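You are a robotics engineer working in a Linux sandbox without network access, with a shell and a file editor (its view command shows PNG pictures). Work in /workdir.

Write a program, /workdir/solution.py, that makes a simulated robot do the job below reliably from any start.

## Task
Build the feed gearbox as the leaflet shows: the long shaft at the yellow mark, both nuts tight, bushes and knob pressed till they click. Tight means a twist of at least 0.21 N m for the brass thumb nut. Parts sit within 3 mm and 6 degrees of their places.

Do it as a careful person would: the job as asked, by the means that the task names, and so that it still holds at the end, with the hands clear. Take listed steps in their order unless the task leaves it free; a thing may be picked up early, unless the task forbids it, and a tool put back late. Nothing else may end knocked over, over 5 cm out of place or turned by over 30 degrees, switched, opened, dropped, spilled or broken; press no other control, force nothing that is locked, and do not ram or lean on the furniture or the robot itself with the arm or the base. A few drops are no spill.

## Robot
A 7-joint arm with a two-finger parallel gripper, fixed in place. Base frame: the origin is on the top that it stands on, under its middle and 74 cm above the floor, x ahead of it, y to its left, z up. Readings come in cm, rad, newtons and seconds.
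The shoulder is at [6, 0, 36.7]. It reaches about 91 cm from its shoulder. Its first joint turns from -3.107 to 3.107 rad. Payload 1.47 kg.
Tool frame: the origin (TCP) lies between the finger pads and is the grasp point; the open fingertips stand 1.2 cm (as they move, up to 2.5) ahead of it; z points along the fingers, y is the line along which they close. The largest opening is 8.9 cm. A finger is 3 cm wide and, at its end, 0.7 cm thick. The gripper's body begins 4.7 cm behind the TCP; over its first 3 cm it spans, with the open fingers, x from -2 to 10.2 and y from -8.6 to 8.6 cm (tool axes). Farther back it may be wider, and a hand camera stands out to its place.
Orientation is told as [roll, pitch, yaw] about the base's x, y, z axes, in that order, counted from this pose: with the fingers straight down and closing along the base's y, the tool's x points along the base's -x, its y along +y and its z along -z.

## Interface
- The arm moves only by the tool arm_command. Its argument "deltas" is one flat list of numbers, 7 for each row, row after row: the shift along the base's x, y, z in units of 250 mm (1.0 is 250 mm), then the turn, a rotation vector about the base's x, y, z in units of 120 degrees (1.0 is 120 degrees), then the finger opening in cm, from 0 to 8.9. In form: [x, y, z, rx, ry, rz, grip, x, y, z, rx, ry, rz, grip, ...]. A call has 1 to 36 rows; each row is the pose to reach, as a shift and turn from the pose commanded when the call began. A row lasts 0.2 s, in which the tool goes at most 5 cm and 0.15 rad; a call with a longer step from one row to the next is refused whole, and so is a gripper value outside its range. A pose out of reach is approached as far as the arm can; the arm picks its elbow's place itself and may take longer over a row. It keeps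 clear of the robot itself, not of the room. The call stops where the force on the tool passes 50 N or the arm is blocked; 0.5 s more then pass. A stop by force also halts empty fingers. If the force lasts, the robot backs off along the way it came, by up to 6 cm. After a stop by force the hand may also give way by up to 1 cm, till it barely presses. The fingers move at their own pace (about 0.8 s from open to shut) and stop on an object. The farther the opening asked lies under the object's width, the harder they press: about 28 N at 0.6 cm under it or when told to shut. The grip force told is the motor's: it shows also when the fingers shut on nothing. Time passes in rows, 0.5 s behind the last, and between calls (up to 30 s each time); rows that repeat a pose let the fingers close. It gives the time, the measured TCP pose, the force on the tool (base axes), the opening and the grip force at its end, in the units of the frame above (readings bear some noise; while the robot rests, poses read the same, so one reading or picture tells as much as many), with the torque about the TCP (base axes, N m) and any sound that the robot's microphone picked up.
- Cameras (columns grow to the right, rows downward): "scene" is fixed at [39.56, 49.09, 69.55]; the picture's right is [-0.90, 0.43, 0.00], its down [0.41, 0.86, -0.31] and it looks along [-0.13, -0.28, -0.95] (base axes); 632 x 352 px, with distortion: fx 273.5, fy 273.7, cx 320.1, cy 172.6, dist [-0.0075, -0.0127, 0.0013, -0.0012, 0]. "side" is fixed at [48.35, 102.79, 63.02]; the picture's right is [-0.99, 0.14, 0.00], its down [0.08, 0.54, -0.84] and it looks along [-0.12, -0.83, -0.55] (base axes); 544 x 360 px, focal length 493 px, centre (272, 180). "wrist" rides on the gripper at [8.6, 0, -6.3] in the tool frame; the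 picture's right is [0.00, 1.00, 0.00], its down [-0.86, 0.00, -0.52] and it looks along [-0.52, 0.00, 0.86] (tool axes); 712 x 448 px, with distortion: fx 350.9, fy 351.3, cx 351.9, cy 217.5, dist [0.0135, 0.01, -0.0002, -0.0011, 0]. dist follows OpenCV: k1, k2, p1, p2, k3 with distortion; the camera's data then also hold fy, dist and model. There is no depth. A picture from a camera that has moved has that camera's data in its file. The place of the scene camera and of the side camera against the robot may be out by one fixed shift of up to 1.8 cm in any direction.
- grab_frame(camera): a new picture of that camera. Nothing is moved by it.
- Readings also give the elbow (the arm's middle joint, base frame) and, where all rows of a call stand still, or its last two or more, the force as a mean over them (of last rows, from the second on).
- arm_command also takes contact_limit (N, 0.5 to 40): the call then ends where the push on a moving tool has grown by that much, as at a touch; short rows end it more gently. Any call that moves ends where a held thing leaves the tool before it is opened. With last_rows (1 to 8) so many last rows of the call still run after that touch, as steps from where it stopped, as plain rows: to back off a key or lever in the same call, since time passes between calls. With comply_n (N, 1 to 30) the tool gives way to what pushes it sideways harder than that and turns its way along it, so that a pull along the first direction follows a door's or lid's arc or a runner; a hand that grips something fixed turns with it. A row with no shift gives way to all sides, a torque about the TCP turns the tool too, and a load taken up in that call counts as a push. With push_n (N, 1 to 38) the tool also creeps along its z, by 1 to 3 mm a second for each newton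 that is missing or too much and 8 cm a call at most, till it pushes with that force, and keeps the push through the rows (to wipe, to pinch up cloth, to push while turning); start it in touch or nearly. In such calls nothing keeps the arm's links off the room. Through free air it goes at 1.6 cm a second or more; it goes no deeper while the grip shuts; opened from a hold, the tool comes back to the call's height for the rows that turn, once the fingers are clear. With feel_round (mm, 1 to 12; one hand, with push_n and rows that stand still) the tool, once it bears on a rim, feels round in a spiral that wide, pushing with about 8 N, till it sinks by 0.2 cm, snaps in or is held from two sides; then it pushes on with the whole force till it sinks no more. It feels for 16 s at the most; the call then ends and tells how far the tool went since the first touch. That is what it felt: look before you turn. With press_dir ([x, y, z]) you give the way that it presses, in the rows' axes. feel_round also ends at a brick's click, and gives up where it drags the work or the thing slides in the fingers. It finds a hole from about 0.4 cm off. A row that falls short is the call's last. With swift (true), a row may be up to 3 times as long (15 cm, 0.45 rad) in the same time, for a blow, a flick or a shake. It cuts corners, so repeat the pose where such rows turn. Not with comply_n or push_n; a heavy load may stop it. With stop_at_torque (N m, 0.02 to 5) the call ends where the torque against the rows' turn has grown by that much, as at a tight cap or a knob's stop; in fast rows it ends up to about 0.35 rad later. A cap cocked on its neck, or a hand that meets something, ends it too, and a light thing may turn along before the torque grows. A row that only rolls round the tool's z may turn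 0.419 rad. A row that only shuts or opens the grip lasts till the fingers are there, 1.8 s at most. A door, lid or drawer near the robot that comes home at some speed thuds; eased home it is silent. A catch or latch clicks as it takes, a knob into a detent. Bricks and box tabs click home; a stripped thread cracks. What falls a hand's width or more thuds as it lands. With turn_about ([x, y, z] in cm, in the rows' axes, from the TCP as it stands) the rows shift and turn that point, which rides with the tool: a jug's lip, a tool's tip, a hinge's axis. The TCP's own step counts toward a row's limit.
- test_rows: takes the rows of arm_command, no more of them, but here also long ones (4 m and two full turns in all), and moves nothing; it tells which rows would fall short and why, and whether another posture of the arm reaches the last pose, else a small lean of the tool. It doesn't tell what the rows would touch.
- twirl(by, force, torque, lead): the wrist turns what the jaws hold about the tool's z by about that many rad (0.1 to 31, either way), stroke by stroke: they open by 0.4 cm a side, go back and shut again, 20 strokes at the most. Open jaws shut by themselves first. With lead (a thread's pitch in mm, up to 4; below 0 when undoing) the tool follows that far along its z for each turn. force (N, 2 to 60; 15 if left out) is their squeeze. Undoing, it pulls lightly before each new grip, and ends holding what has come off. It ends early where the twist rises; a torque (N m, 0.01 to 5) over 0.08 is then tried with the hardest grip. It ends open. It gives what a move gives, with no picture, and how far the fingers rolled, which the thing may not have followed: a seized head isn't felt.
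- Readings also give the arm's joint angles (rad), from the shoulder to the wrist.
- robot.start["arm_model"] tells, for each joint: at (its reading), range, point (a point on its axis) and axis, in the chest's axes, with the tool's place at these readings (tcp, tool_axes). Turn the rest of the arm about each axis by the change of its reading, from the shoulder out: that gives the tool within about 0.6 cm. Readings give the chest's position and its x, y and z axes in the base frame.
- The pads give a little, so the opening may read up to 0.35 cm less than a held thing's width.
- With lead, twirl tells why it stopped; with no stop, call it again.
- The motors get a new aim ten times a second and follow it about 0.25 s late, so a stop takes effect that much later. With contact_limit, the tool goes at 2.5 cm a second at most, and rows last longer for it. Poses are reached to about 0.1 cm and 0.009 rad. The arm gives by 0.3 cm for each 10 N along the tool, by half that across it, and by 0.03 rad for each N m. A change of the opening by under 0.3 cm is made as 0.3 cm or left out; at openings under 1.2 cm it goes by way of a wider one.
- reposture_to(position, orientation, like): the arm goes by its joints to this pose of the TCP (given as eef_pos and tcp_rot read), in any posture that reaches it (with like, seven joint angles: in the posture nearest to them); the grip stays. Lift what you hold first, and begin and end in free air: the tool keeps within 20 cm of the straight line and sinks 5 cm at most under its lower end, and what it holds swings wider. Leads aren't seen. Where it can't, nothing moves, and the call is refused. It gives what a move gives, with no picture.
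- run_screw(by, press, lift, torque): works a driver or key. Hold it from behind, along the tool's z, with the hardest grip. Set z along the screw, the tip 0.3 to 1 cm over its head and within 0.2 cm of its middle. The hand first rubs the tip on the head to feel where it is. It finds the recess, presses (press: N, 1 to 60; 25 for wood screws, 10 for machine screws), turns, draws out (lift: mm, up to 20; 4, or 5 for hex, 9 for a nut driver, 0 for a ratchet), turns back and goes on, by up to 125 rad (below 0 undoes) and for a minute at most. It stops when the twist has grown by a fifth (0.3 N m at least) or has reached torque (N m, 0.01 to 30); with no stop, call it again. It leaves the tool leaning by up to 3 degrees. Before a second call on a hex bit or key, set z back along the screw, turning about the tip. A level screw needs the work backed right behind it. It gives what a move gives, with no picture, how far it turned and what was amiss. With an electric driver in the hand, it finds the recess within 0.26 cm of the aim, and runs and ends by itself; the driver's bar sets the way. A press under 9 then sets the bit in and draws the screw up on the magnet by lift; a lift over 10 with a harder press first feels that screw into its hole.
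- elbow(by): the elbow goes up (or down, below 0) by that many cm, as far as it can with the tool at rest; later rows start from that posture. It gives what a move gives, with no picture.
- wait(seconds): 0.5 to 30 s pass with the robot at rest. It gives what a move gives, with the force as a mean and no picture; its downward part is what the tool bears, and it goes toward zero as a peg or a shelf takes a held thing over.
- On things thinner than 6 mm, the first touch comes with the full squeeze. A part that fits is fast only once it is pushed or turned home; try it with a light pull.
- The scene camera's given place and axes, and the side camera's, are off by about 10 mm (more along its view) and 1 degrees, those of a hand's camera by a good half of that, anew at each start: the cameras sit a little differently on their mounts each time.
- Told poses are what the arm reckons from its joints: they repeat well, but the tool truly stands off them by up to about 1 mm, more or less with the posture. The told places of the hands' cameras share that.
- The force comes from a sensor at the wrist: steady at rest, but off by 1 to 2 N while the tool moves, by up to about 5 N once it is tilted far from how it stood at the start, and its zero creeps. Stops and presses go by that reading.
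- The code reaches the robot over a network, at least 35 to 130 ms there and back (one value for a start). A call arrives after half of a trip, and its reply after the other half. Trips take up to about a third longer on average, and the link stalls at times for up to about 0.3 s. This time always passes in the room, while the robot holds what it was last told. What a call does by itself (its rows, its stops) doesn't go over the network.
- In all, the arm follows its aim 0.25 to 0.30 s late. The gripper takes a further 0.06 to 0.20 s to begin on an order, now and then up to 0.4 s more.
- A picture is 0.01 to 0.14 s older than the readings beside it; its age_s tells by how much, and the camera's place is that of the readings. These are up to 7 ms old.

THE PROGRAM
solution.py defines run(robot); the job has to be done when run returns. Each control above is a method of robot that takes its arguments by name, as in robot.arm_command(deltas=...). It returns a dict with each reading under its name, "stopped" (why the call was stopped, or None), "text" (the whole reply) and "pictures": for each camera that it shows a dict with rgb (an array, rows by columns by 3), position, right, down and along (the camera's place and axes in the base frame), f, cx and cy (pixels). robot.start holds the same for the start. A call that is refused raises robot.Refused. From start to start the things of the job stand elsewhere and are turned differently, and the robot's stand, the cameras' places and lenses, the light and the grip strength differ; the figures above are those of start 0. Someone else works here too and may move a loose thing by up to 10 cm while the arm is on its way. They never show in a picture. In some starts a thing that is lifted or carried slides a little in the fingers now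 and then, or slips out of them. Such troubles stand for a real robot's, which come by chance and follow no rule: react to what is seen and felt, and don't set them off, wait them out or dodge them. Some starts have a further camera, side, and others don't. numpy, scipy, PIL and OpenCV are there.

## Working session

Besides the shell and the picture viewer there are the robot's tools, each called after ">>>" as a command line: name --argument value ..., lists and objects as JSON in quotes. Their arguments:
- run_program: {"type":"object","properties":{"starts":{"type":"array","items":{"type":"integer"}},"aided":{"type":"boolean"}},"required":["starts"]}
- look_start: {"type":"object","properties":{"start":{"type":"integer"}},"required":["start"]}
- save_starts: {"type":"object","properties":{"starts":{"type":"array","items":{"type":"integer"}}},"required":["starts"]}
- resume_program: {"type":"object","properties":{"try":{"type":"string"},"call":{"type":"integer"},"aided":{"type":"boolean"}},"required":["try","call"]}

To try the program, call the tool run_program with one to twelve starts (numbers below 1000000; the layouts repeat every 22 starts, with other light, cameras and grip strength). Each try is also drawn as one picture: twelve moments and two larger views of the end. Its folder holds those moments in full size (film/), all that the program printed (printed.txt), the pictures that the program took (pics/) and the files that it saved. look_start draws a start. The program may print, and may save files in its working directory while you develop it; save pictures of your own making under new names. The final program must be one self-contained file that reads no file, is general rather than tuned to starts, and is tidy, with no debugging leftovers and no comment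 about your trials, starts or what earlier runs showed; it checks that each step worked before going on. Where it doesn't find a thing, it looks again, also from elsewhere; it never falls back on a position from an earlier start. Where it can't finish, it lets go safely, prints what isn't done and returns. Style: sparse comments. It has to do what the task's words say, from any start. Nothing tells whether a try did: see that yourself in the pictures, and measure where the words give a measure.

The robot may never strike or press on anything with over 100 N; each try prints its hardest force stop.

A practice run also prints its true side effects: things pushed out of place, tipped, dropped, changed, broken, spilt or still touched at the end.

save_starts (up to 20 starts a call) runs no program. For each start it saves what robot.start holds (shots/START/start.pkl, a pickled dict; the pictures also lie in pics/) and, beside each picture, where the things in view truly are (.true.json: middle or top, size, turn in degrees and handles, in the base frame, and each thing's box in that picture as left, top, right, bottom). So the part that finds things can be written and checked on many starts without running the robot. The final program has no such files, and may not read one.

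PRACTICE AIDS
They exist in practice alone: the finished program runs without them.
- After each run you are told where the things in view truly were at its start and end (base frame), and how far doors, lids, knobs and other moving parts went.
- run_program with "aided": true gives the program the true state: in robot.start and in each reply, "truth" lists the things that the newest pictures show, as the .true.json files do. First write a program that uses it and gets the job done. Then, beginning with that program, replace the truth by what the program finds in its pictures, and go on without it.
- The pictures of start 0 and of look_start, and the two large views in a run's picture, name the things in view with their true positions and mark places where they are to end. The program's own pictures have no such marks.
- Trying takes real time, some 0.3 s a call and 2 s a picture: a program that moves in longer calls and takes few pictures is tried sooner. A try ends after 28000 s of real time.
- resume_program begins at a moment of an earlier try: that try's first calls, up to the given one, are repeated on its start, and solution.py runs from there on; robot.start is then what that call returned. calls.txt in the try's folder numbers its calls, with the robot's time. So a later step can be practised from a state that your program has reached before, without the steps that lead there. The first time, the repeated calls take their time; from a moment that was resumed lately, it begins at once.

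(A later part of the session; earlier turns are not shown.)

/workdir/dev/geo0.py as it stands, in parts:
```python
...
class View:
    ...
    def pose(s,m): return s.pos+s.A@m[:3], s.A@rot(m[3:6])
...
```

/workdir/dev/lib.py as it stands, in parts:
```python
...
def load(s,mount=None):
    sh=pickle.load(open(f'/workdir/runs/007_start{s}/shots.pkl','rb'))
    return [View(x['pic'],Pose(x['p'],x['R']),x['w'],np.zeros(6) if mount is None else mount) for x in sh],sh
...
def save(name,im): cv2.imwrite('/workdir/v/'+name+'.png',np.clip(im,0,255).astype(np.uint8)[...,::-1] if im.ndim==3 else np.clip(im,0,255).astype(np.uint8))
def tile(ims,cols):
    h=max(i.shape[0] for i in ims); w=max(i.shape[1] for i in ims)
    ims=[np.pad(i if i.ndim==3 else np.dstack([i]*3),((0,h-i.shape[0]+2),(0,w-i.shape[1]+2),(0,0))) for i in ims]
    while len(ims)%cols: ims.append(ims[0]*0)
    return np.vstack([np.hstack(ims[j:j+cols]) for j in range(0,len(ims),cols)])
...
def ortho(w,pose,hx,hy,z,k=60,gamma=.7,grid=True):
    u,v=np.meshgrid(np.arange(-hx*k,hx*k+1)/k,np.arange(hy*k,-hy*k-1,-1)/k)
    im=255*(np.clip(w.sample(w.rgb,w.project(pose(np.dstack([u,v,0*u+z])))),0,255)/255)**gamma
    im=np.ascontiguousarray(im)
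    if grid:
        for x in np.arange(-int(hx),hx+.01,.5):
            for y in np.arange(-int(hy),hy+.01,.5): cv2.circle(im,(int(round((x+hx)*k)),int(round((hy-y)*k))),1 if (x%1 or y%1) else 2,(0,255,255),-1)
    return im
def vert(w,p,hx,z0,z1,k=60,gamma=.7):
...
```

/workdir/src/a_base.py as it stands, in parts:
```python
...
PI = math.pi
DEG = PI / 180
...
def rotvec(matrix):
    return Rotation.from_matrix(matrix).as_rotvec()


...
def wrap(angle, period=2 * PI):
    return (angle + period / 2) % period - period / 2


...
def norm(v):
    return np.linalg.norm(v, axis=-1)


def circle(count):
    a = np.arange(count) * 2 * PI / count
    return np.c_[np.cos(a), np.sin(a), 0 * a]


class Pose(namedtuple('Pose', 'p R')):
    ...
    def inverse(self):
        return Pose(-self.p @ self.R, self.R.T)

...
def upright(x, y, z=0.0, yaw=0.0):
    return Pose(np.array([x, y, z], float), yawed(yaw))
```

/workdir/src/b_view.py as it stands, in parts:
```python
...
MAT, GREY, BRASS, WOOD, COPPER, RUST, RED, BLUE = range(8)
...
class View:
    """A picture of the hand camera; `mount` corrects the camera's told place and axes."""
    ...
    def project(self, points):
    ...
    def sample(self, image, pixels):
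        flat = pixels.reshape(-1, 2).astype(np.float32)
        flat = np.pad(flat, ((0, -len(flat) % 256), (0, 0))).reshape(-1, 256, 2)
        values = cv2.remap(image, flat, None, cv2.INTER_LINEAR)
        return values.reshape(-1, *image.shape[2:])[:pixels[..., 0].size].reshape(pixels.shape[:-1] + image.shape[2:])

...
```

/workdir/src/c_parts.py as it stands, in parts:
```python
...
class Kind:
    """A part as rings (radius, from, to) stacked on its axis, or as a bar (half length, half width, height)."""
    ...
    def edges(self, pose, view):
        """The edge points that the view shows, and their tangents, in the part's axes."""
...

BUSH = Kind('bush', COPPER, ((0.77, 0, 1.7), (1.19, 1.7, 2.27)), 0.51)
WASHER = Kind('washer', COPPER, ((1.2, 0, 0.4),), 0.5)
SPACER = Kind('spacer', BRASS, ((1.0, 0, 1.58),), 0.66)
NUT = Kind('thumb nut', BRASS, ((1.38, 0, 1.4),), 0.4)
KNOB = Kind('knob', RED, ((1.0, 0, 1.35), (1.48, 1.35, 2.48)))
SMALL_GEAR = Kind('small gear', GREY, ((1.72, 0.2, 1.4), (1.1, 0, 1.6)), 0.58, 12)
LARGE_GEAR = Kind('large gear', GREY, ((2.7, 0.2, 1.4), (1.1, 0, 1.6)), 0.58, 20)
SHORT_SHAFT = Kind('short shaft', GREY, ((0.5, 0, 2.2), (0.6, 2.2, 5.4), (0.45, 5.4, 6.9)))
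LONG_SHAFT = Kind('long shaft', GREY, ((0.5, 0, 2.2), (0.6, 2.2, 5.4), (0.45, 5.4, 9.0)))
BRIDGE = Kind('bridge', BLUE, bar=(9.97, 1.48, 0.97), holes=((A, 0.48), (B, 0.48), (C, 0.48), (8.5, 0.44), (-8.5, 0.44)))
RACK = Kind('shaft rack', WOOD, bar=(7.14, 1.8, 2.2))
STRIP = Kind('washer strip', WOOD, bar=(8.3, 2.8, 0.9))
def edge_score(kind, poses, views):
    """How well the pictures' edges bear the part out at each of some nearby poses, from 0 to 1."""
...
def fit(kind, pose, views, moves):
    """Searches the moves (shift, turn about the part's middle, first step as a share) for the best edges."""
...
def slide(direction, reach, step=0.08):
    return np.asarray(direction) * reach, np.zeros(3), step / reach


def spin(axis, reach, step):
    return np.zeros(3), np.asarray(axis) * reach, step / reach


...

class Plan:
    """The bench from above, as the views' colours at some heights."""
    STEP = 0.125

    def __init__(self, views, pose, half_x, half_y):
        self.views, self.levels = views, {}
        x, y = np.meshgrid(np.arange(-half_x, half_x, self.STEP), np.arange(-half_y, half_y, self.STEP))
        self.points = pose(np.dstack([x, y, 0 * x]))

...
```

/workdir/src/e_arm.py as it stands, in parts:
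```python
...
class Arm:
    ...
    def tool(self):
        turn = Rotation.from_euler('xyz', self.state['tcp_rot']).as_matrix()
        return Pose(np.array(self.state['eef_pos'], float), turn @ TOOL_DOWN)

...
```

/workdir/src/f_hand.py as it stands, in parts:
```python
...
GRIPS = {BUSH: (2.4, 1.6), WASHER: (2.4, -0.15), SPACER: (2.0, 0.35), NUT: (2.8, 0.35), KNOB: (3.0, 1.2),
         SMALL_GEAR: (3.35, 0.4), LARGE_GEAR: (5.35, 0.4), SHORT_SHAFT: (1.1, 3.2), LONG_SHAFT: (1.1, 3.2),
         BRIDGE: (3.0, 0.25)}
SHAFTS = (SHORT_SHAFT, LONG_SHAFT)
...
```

>>> resume_program --try "014_start0" --call 500

```text
start 0: the program ran to its end; ended at 1005 s after 7 calls; force stops 0; side effects: none; picture: runs/015_start0/film.png
truly, at the start (base frame, cm): long gear shaft middle [62.2, 33.2, 5.1], turned -135.0 degrees; shaft washer middle [32.5, 3.5, 2.1], turned -135.0 degrees; short gear shaft middle [65.6, 36.6, 4.0], turned -135.0 degrees; shaft washer middle [28.6, -0.3, 2.1], turned -135.0 degrees; short gear shaft middle [58.8, 29.9, 4.0], turned -135.0 degrees; shaft washer middle [24.7, -4.2, 2.1], turned -135.0 degrees; small gear middle [26.5, 18.8, 0.8], turned -117.0 degrees; large gear middle [18.2, 5.5, 0.8], turned -172.0 degrees; small gear middle [48.3, 35.8, 0.8], turned 136.0 degrees; large gear middle [37.9, 7.8, 0.8], turned -36.0 degrees; gear spacer middle [44.4, 19.3, 0.8], turned -43.0 degrees; gear spacer middle [54.4, 17.6, 0.8], turned 134.0 degrees; gear bridge middle [32.4, 33.4, 0.5], turned -162.0 degrees; flanged bush middle [68.9, 46.2, 1.2], turned 105.0 degrees; flanged bush middle [57.7, 38.2, 1.2], turned -163.0 degrees; flanged bush middle [48.9, 23.5, 1.2], turned 72.0 degrees
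truly, at the end (base frame, cm): long gear shaft middle [42.8, 25.1, 5.5], turned -120.0 degrees; shaft washer middle [42.8, 25.1, 6.7], turned -104.0 degrees; short gear shaft middle [37.1, 19.5, 4.5], turned -116.0 degrees; shaft washer middle [39.9, 22.3, 6.7], turned -104.0 degrees; short gear shaft middle [39.9, 22.3, 4.5], turned -127.0 degrees; shaft washer middle [37.1, 19.5, 6.7], turned -88.0 degrees; small gear middle [42.8, 25.1, 4.1], turned 120.0 degrees; large gear middle [37.1, 19.5, 5.7], turned -116.0 degrees; small gear middle [39.9, 22.3, 5.7], turned 117.0 degrees; large gear middle [39.9, 22.3, 4.1], turned -8.0 degrees; gear spacer middle [42.8, 25.2, 5.7], turned 149.0 degrees; gear bridge middle [39.9, 22.3, 7.5], turned -135.0 degrees; flanged bush middle [37.1, 19.5, 2.2], turned 104.0 degrees; flanged bush middle [42.8, 25.1, 2.2], turned 153.0 degrees; brass thumb nut middle [49.9, 44.3, 0.8], turned 60.0 degrees; brass thumb nut middle [46.0, 28.4, 8.7], turned -4.0 degrees
```

```bash
cd /workdir; grep -v -E '^(chest|elbow|hardest|stops so)' runs/015_start0/log.txt | cut -c1-900
```

```text
clock: 998.2
eef_pos: [46.01, 28.37, 11.08]
tcp_rot: [-0.005, -0.003, 2.782]
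force: [0.7, -0.2, 0.6]
mean force: [0.6, -0.14, 0.56]
wrist_torque: [0.03, 0.09, 0.0]
gripper_width: 4.2
grip_force: 0.2
joint angles: [0.761, 0.438, -0.143, 2.164, 0.129, 0.543, 0.881]
fingers rolled: 14.085
strokes: 7
stopped: the twist at the wrist rose to the torque asked for
{'stopped': 'the twist at the wrist rose to the torque asked for', 'clock': 998.2, 'eef_pos': [46.01, 28.37, 11.08], 'tcp_rot': [-0.005, -0.003, 2.782], 'force': [0.7, -0.2, 0.6], 'mean force': [0.6, -0.14, 0.56], 'wrist_torque': [0.03, 0.09, 0.0], 'gripper_width': 4.2, 'grip_force': 0.2, 'joint angles': [0.761, 0.438, -0.143, 2.164, 0.129, 0.543, 0.881], 'elbow': [18.91, 11.3, 61.0], 'chest position': [0.0, -0.0, 36.69], 'chest axes': [[1.0, 0.0, 0.0], [0.0, 1.0, 0.0], [0.0, 0.0, 1.0]], 'hardest press of base, trunk or arm so far': '89 N', 'stops so far': 1, 'fingers rolled': 14.085, 'strokes': 7}

clock: 1002.8
eef_pos: [46.0, 28.37, 11.08]
tcp_rot: [-0.005, -0.004, 2.764]
force: [0.8, 0.3, 0.6]
wrist_torque: [0.01, 0.14, -0.16]
gripper_width: 2.81
grip_force: 27.6
joint angles: [0.764, 0.438, -0.145, 2.166, 0.131, 0.543, 0.897]
joints allow a turn about the tool's z of: [2.793, -4.712]
stopped in row 3: the torque grew by the amount asked; the commanded pose is now the measured one
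```

```bash
cd /workdir; cat >> dev/lib.py <<'E'

KINDS={k.name:k for k in list(GRIPS)+[RACK,STRIP]}
def meta(run):
    M=pickle.load(open(f'/workdir/runs/{run}/meta.pkl','rb'))
    for m in M: m['run']=run
    return M
def mview(m):
    pic=dict(m['pic'],rgb=cv2.imdecode(m['png'],1)); return View(pic,Pose(*m['tool']),max(m['w'],0),m['mount'])
def crop(v,p,half=70,k=2,kind=None,pose=None):
    c=v.project(np.array(p,float)); M=np.array([[k,0,k*(half-c[0])],[0,k,k*(half-c[1])]],float)
    im=np.ascontiguousarray(255*(np.clip(cv2.warpAffine(v.rgb,M,(2*half*k,2*half*k),flags=cv2.INTER_CUBIC),0,255)/255)**.7)
    if kind:
        for q in v.project(pose(kind.edges(pose,v)[0])): cv2.circle(im,tuple(int(round(x*16)) for x in k*(q-c+half)),12,(0,255,0),-1,cv2.LINE_8,4)
    return im
E
cat > dev/h1.py <<'E'
exec(open('/workdir/dev/lib.py').read())
ims=[];seen=set()
for run in ('010_start0','011_start0','014_start0'):
    for m in meta(run):
        if m['tag'] in('gripped','held','entry') and (m['kind'],m['tag']) not in seen:
            seen.add((m['kind'],m['tag'])); v=mview(m); k=KINDS[m['kind']]; P=Pose(*m['pose'])
            big=k in SHAFTS or k is BRIDGE or k is LARGE_GEAR
            ims.append(crop(v,P(0,0,k.height*.6),160 if big else 80,1 if big else 2,k,P))
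save('a',tile(ims,6))
E
python dev/h1.py
```

```text
(no output)
```

View /workdir/v/a.png

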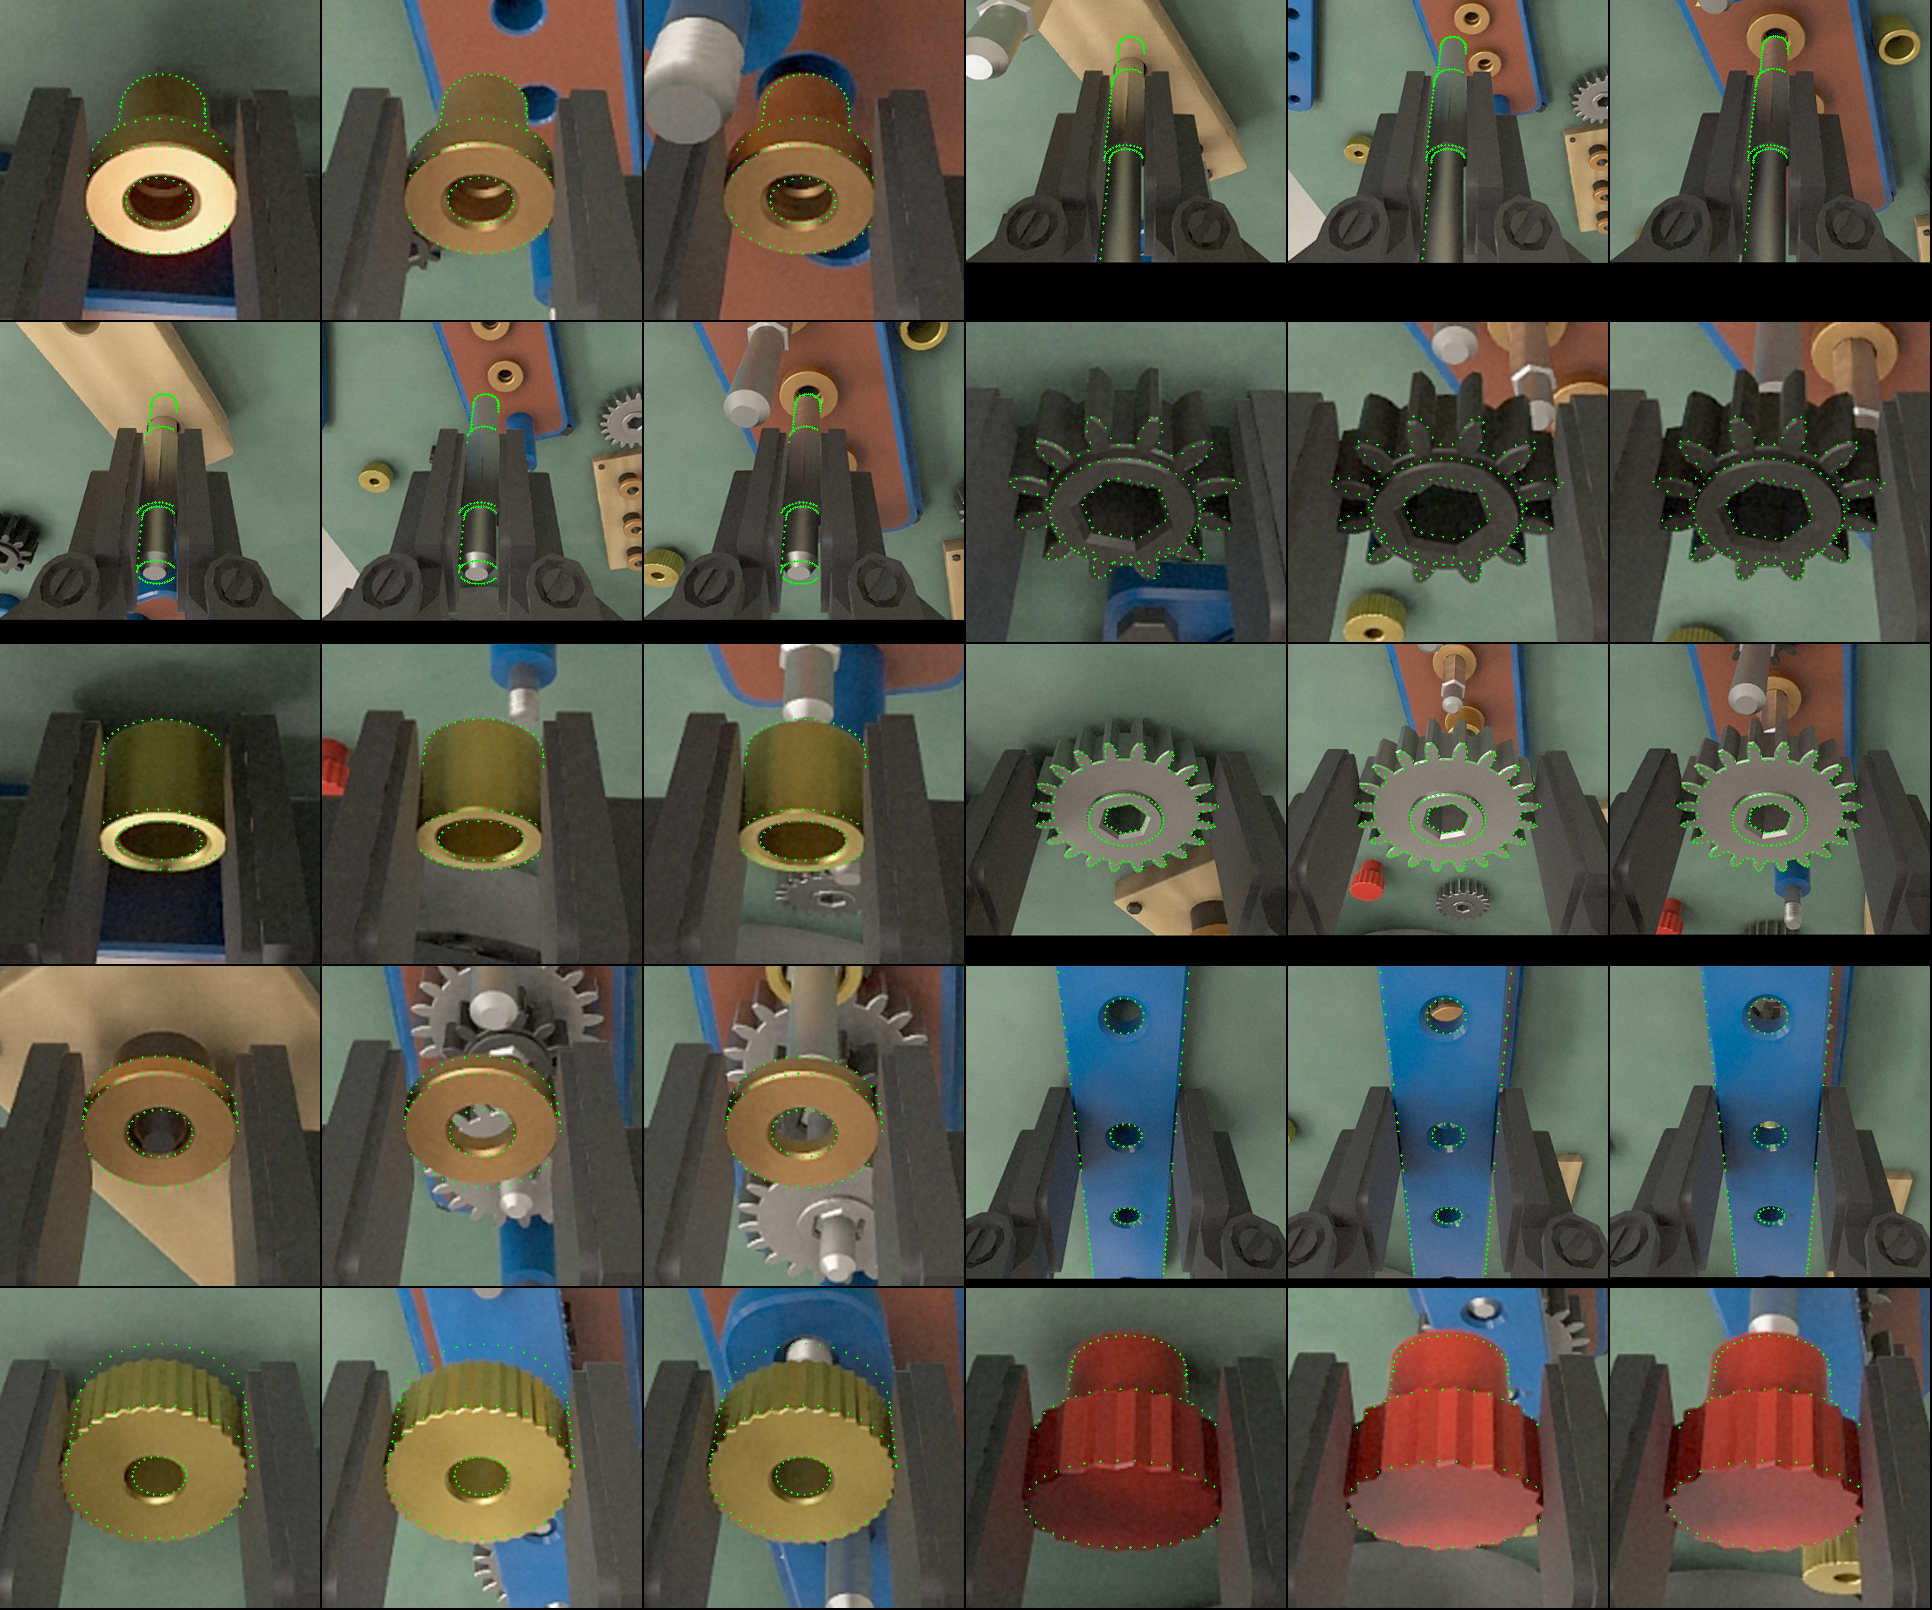

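```bash
cd /workdir; cat > dev/h2.py <<'E'
exec(open('/workdir/dev/lib.py').read())
ims=[]
for run in ('010_start0','011_start0','014_start0'):
    for m in meta(run):
        if m['kind' if m['tag'] else 'tag'] in ('thumb nut',) and m['tag'] in ('inspect','hover','near','done','entry'):
            v=mview(m); P=Pose(*m['pose']); ims.append(vert(v,P.p,2,P.p[2]-1,P.p[2]+3,70))
        if m['kind' if m['tag'] else 'tag'] in ('short shaft','long shaft') and m['tag'] in ('near','done'):
            v=mview(m); P=Pose(*m['pose']); ims.append(vert(v,P.p,1,P.p[2]-.5,P.p[2]+9.5,60))
a=[i for i in ims if i.shape[0]<400]; b=[i for i in ims if i.shape[0]>400]
save('a',tile([tile(a,5),tile(b,8)],1))
E
python dev/h2.py
```

```text
(no output)
```

View /workdir/v/a.png

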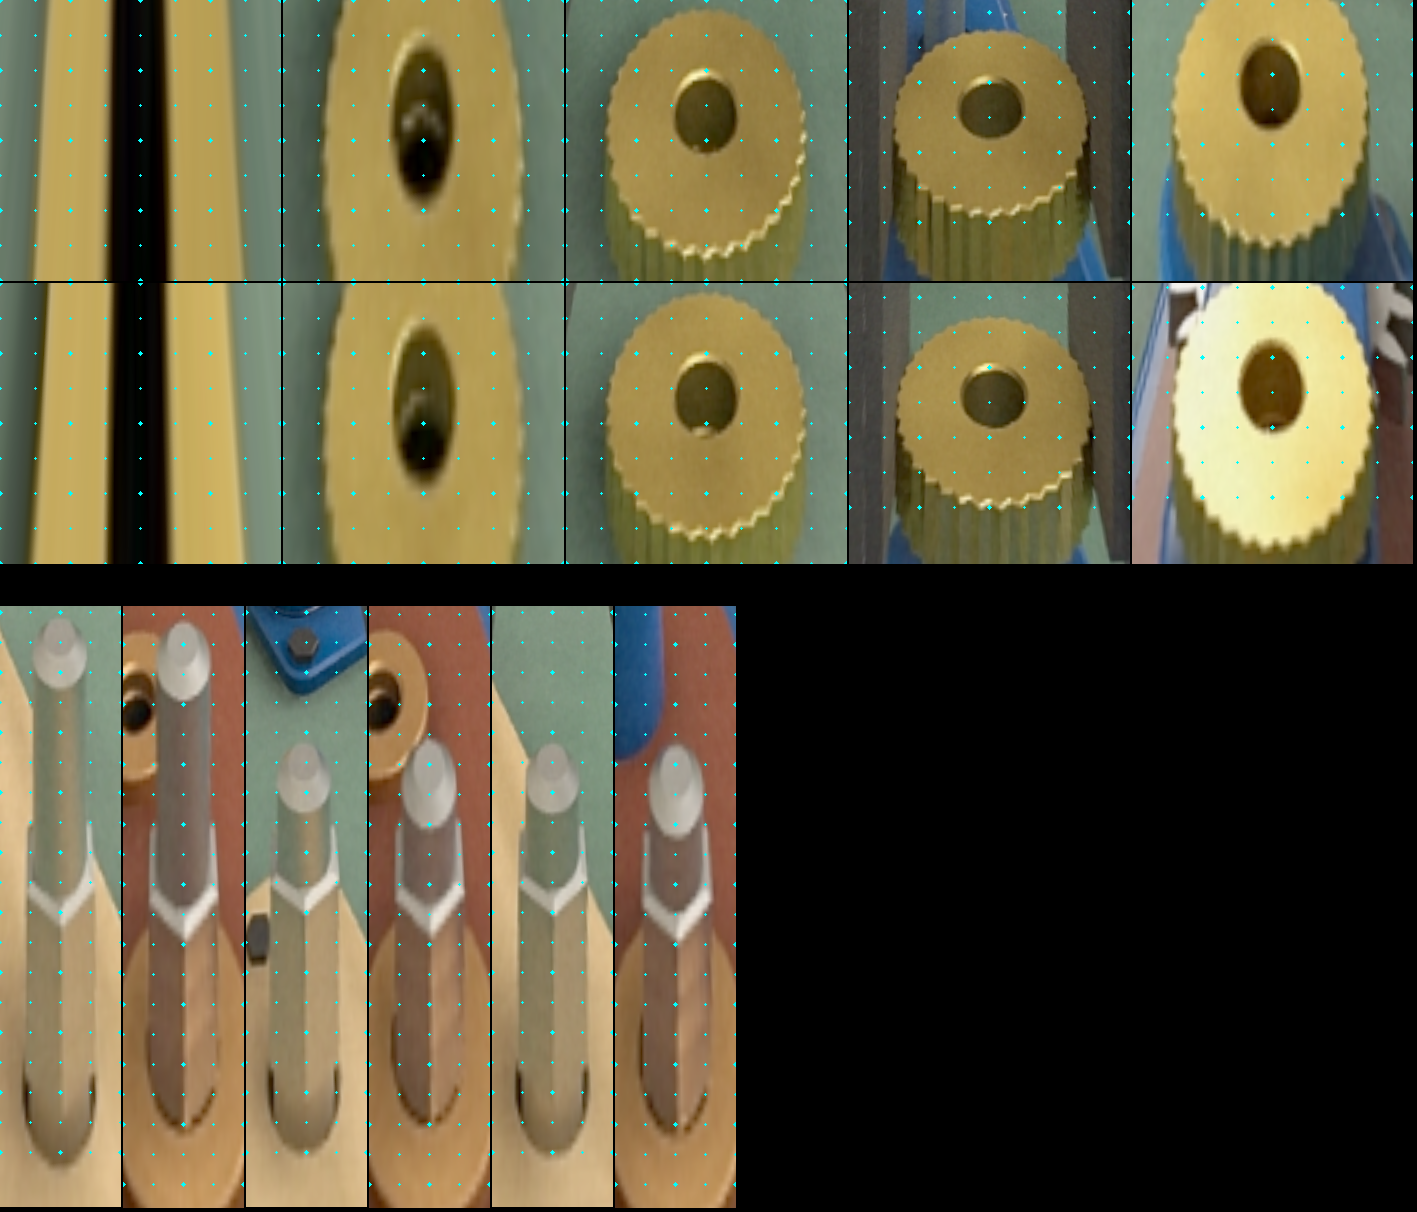

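```bash
cd /workdir; cat > dev/h3.py <<'E'
exec(open('/workdir/dev/lib.py').read())
M=[m for run in ('010_start0','011_start0','014_start0') for m in meta(run) if m['tag']]
def data(name,tags): return [(mview(m),Pose(*m['pose'])) for m in M if m['kind']==name and m['tag'] in tags]
def tune(name,make,x0,tags=('gripped','held','entry','near')):
    D=data(name,tags); x=np.array(x0,float)
    for it in range(2):
        k=make(x); D=[(v,fit(k,P,[v],[slide([1,0,0],.08),slide([0,1,0],.08)])[0]) for v,P in D]
        f=lambda x:np.mean([edge_score(make(x),[P],[v])[0] for v,P in D])
        for i in range(len(x)):
            c=[x+np.eye(len(x))[i]*d for d in np.arange(-.12,.121,.02)]; s=[f(y) for y in c]; x=c[int(np.argmax(s))]
    print(name,x.round(2),round(f(np.array(x0)),3),round(f(x),3))
tune('thumb nut',lambda x:Kind('n',BRASS,((0.8,0,x[1]),(x[0],x[1],x[2])),x[3]),[1.38,.4,1.4,.42])
tune('bush',lambda x:Kind('n',BRASS,((x[0],x[5],x[1]),(x[2],x[1],x[3])),x[4]),[.77,1.7,1.19,2.27,.51,0])
tune('spacer',lambda x:Kind('n',BRASS,((x[0],x[3],x[1]),),x[2]),[1,1.58,.66,0])
tune('washer',lambda x:Kind('n',BRASS,((x[0],x[3],x[1]),),x[2]),[1.2,.4,.5,0])
tune('knob',lambda x:Kind('n',BRASS,((x[0],x[4],x[1]),(x[2],x[1],x[3]))),[1,1.35,1.48,2.48,0])
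sh=lambda x:Kind('n',GREY,((x[0],x[7],2.28),(x[1],2.28,x[2]),(x[3],x[2],x[4]),(x[5],x[4],x[6])))
tune('short shaft',sh,[.48,.58,5.3,.4,6.6,.22,6.9,.1],('held','entry'))
tune('long shaft',sh,[.48,.58,5.3,.4,8.7,.22,9,.1],('held','entry'))
E
python dev/h3.py
```

```text
thumb nut [1.38 0.4  1.4  0.44] 0.687 0.696
bush [0.75 1.66 1.19 2.27 0.51 0.  ] 0.612 0.619
spacer [1.   1.58 0.68 0.04] 0.726 0.737
washer [1.2  0.4  0.52 0.06] 0.638 0.662
knob [ 1.04  1.37  1.48  2.5  -0.06] 0.542 0.599
short shaft [0.5  0.6  5.34 0.32 6.5  0.26 6.9  0.08] 0.425 0.538
long shaft [ 0.5   0.58  5.3   0.4   8.46 -0.02  8.76  0.08] 0.468 0.472
```

```bash
cd /workdir; python - <<'E'
s=open('src/c_parts.py').read()
s=s.replace("((0.77, 0, 1.7), (1.19, 1.7, 2.27)), 0.51)","((0.76, 0, 1.67), (1.19, 1.67, 2.27)), 0.51)")
s=s.replace("((1.2, 0, 0.4),), 0.5)","((1.2, 0.04, 0.4),), 0.52)")
s=s.replace("((1.0, 0, 1.58),), 0.66)","((1.0, 0.03, 1.58),), 0.68)")
s=s.replace("((1.38, 0, 1.4),), 0.4)","((0.8, 0, 0.4), (1.38, 0.4, 1.4)), 0.44)")
s=s.replace("((1.0, 0, 1.35), (1.48, 1.35, 2.48))","((1.04, 0, 1.37), (1.48, 1.37, 2.5))")
s=s.replace("((0.5, 0, 2.2), (0.6, 2.2, 5.4), (0.45, 5.4, 6.9))","((0.48, 0.08, 2.28), (0.59, 2.28, 5.32), (0.39, 5.32, 6.55), (0.24, 6.55, 6.9))")
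s=s.replace("((0.5, 0, 2.2), (0.6, 2.2, 5.4), (0.45, 5.4, 9.0))","((0.48, 0.08, 2.28), (0.59, 2.28, 5.32), (0.39, 5.32, 8.65), (0.24, 8.65, 9.0))")
s=s.replace('''class Plan:''','''def fit_held(kind, hold, view, reach):
    """Between the pads a part can only slide along them and swivel about the line they close on."""
    pose, across = view.tool @ hold, view.tool.R[:, 1]
    sight = pose(0, 0, kind.height / 2) - view.camera.p
    sideways = np.cross(across, sight) / norm(np.cross(across, sight))
    swivel = 0.3 if kind.bar or kind.height > 5 else 1
    pose, score = fit(kind, pose, [view], [
        slide(sideways, reach, 0.05), slide(np.cross(sideways, across), reach, 0.15), slide(across, 0.05, 0.05),
        spin(across, reach * 30 * DEG, 3 * DEG * swivel)])
    return view.tool.inverse() @ pose, score


class Plan:''')
open('src/c_parts.py','w').write(s)
E
cat > dev/h4.py <<'E'
exec(open('/workdir/dev/lib.py').read())
M=[m for run in sys.argv[1:] for m in meta(run) if m['tag'] in('gripped','held','entry')]
rng=np.random.default_rng(0)
for m in M:
    v=mview(m); k=KINDS[m['kind']]; hold=v.tool.inverse()@Pose(*m['pose']); t0=time.time()
    h0=Pose(hold.p+rng.uniform(-.15,.15,3)*[1,0,1],hold.R)
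    h,sc=fit_held(k,h0,v,.3)
    if m['tag']=='gripped': print(); print(f"{m['kind']:12}",end='')
    print(f" | {(h.p-hold.p).round(2)} {rotvec(h.R@hold.R.T)[1]/DEG:5.1f} {sc:.2f} {time.time()-t0:.1f}",end='')
E
python dev/h4.py 010_start0 011_start0 014_start0 | sed 's/  */ /g'
```

```text
bush | [ 0.08 0.06 -0.04] 0.4 0.70 0.1 | [ 0.02 -0.02 0.01] 0.0 0.64 0.1 | [ 0.07 -0.05 -0.05] -0.8 0.64 0.1
bush | [-0.05 -0.04 0.03] -0.2 0.63 0.1 | [-0.02 -0.05 0.04] 0.4 0.56 0.1 | [ 0.03 -0.07 -0.05] -0.2 0.62 0.1
bush | [-0.23 -0.08 0.13] -3.9 0.68 0.1 | [-0.42 0.08 -0.11] -6.2 0.15 0.1
bush | [ 0.05 -0.02 -0.06] 0.2 0.61 0.1 | [-0.01 -0.06 -0.01] -0.9 0.63 0.1 | [ 0.09 -0.06 -0.12] 0.2 0.63 0.1
long shaft | [ 1.1 0.03 -0.13] 9.8 0.34 1.0 | [ 0.05 -0.01 -0.04] -0.1 0.49 0.3 | [ 0.48 0.01 -0. ] 4.4 0.51 0.3
short shaft | [-0.7 0.01 -0.37] -9.7 0.41 0.7 | [ 0. -0.02 -0.04] 0.2 0.46 0.4 | [-0.05 -0.05 0.02] 0.2 0.47 0.4
short shaft | [-0.72 0.04 -0.26] -9.1 0.35 0.7 | [-0. -0.03 0.03] 0.3 0.48 0.5 | [ 0.66 -0.01 -0.25] 1.9 0.46 0.4
small gear | [-0.15 -0.05 0.09] -0.2 0.48 0.1 | [-0.2 -0.04 0.05] -1.9 0.59 0.1 | [-0.15 -0.03 0.03] -2.4 0.59 0.1
spacer | [ 0.06 0.07 -0.06] 0.9 0.82 0.1 | [-0.04 -0.04 0.07] 0.2 0.77 0.1 | [-0.11 -0.04 0.08] 0.2 0.77 0.1
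large gear | [ 0.02 -0.06 -0.04] -0.8 0.67 0.2 | [ 0.05 -0.05 -0.05] -0.8 0.62 0.2 | [ 0.13 -0.03 -0.1 ] -0.6 0.60 0.2
spacer | [-0.08 -0.06 0.07] 0.0 0.67 0.1 | [-0.07 -0.06 0.09] -0.6 0.70 0.1 | [-0.09 -0.05 0.04] -1.5 0.68 0.1
small gear | [-0.15 -0.06 0.02] -1.7 0.52 0.1 | [-0.2 -0.08 0.05] -2.6 0.58 0.1 | [-0.12 -0.07 -0.05] -1.9 0.54 0.1
large gear | [-0.02 0. 0.02] -0.7 0.52 0.2 | [ 0.09 -0.06 -0.08] -0.4 0.62 0.2 | [ 0.04 -0.05 -0.03] -0.4 0.62 0.2
washer | [-0.01 -0.03 0.06] -0.4 0.67 0.1 | [-0.14 -0.07 0.26] -2.1 0.59 0.1 | [-0.29 -0.06 0.34] -1.7 0.65 0.1
washer | [-0.06 -0.02 0.06] -0.4 0.69 0.1 | [-0.2 0. 0.21] -2.4 0.63 0.1
washer | [-0.37 -0.01 0.31] -3.9 0.71 0.1 | [-0.15 -0.05 0.06] 0.2 0.61 0.1 | [-0.35 -0.06 0.35] -2.4 0.59 0.1
washer | [-0.12 -0. 0.11] 1.1 0.68 0.1 | [-0.1 -0.02 0.05] 1.3 0.63 0.1
washer | [-0.25 -0.02 0.27] -2.6 0.70 0.1 | [-0.14 -0.03 0.13] -2.1 0.66 0.1 | [-0.09 -0.05 0.14] 2.2 0.62 0.1
washer | [-0.29 0.02 0.33] -2.6 0.69 0.1 | [-0.23 -0.03 0.27] -0.4 0.65 0.1 | [-0.08 -0.04 0.08] -1.1 0.68 0.1
bridge | [-0.12 -0.06 0.14] -0.6 0.74 0.3 | [ 0.03 -0.06 0.02] 0.2 0.68 0.5 | [-0.06 -0.06 0.15] -0.4 0.68 0.3
thumb nut | [ 0.12 -0.1 -0.14] 0.9 0.66 0.1 | [ 0.06 -0.06 -0.12] 0.2 0.73 0.1 | [ 0.01 -0.02 -0.08] 0.2 0.72 0.1
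thumb nut | [ 0.16 -0.04 -0.1 ] 0.4 0.70 0.1 | [ 0.08 -0.07 -0.06] 0.2 0.73 0.1 | [ 0.06 -0.06 -0.04] -0.0 0.72 0.1
knob | [ 0.06 -0.04 -0.08] -0.2 0.54 0.1 | [ 0.12 -0. -0.1 ] 0.6 0.61 0.1 | [ 0.08 -0.04 -0.09] 0.7 0.61 0.1
```

```bash
cd /workdir; cat > dev/h5.py <<'E'
exec(open('/workdir/dev/lib.py').read())
M=[m for run in ('010_start0','011_start0') for m in meta(run) if m['tag'] and 'gear' in m['kind']]
true=[3,24,16,8]; g=-1; ims=[]; D=[]
for m in M:
    if m['tag']=='inspect': g+=1
    v=mview(m); P=Pose(*m['pose']); k=KINDS[m['kind']]
    if m['tag'] in('inspect','hover','near','gripped'):
        Q=upright(*P.p,true[g]*DEG); ims.append(ortho(v,Q,1.3,1.3,1.6,110,.5)); D.append((v,Q,k,m['tag']))
save('a',tile(ims,4))
E
python dev/h5.py
```

```text
(no output)
```

View /workdir/v/a.png

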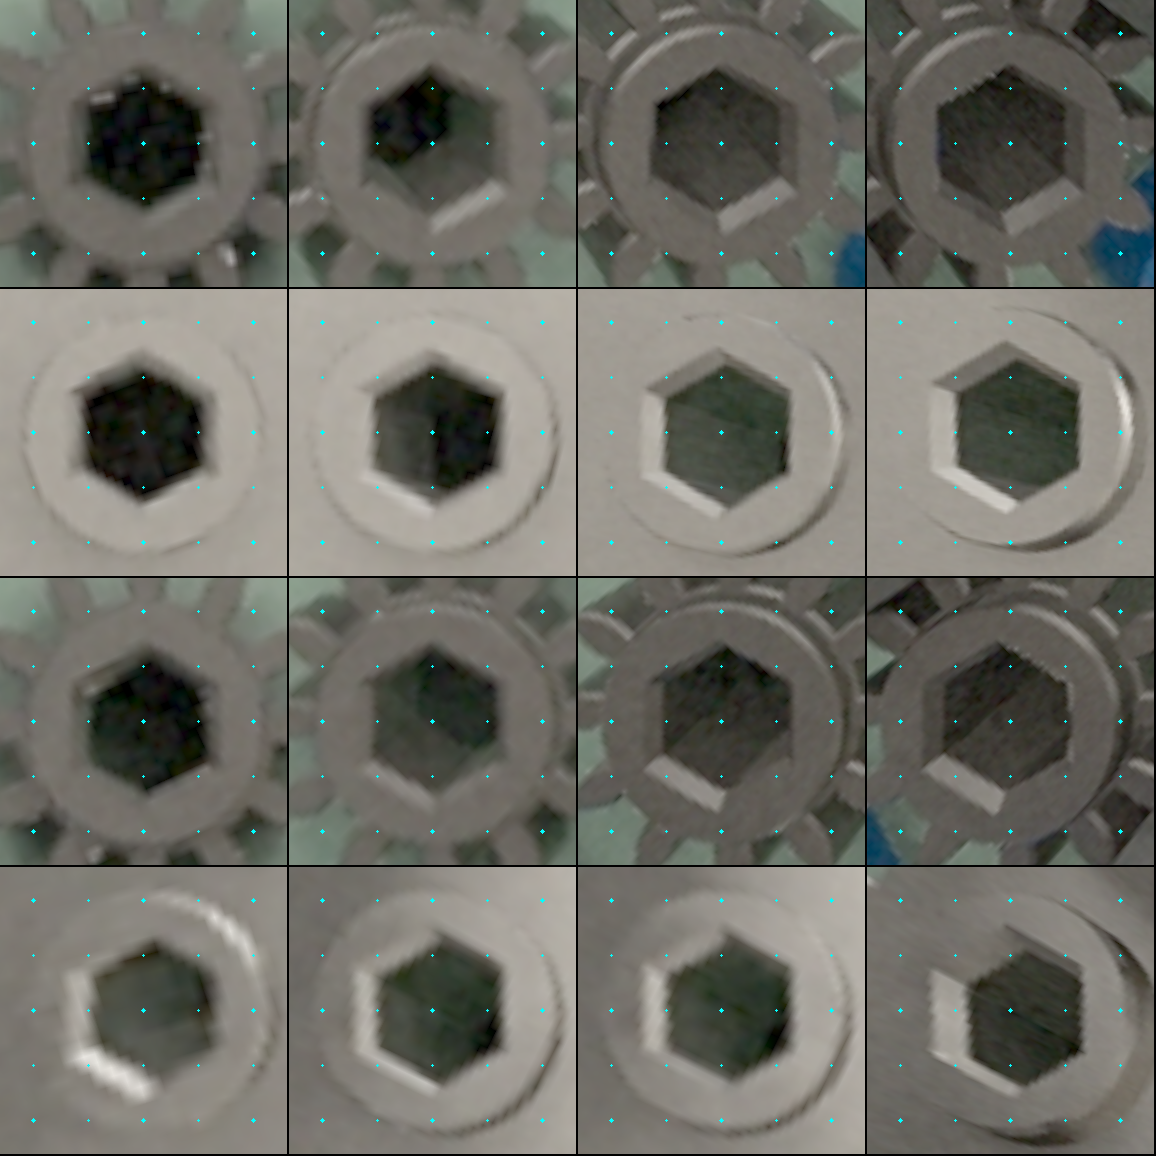

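```bash
cd /workdir; python - <<'E'
s=open('src/c_parts.py').read()
s=s.replace('''class Plan:''','''def face_flat(gear, pose, view):
    """The gear's pose turned by whole teeth, so that a flat of its bore faces along x."""
    x, y = np.mgrid[-1:1.01:0.025, -1:1.01:0.025]
    face = view.sample(np.sqrt(view.rgb.mean(2) + 10), view.project(pose(np.dstack([x, y, 0 * x + gear.height]))))
    along_x, along_y = np.gradient(ndimage.gaussian_filter(face, 2))
    slope = (along_x + 1j * along_y)[abs(np.hypot(x, y) - 0.6) < 0.28]
    flat = np.angle((abs(slope) ** 2 * np.exp(6j * np.angle(slope))).sum()) / 6
    turns = np.arange(gear.teeth // 2) * 2 * PI / gear.teeth
    return pose @ upright(0, 0, 0, turns[abs(wrap(turns - flat, PI / 3)).argmin()]), flat


class Plan:''')
open('src/c_parts.py','w').write(s)
E
cat >> dev/h5.py <<'E'
for v,Q,k,t in D: print(k.name,t,round(face_flat(k,Q,v)[1]/DEG,1))
E
python dev/h5.py
```

```text
small gear inspect -1.4
small gear hover -0.0
small gear near -1.0
small gear gripped -0.1
large gear inspect -0.7
large gear hover -0.1
large gear near -0.4
large gear gripped 0.6
small gear inspect 1.2
small gear hover 0.8
small gear near 0.1
small gear gripped -0.4
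large gear inspect -0.3
large gear hover 0.4
large gear near 0.4
large gear gripped 1.6
```

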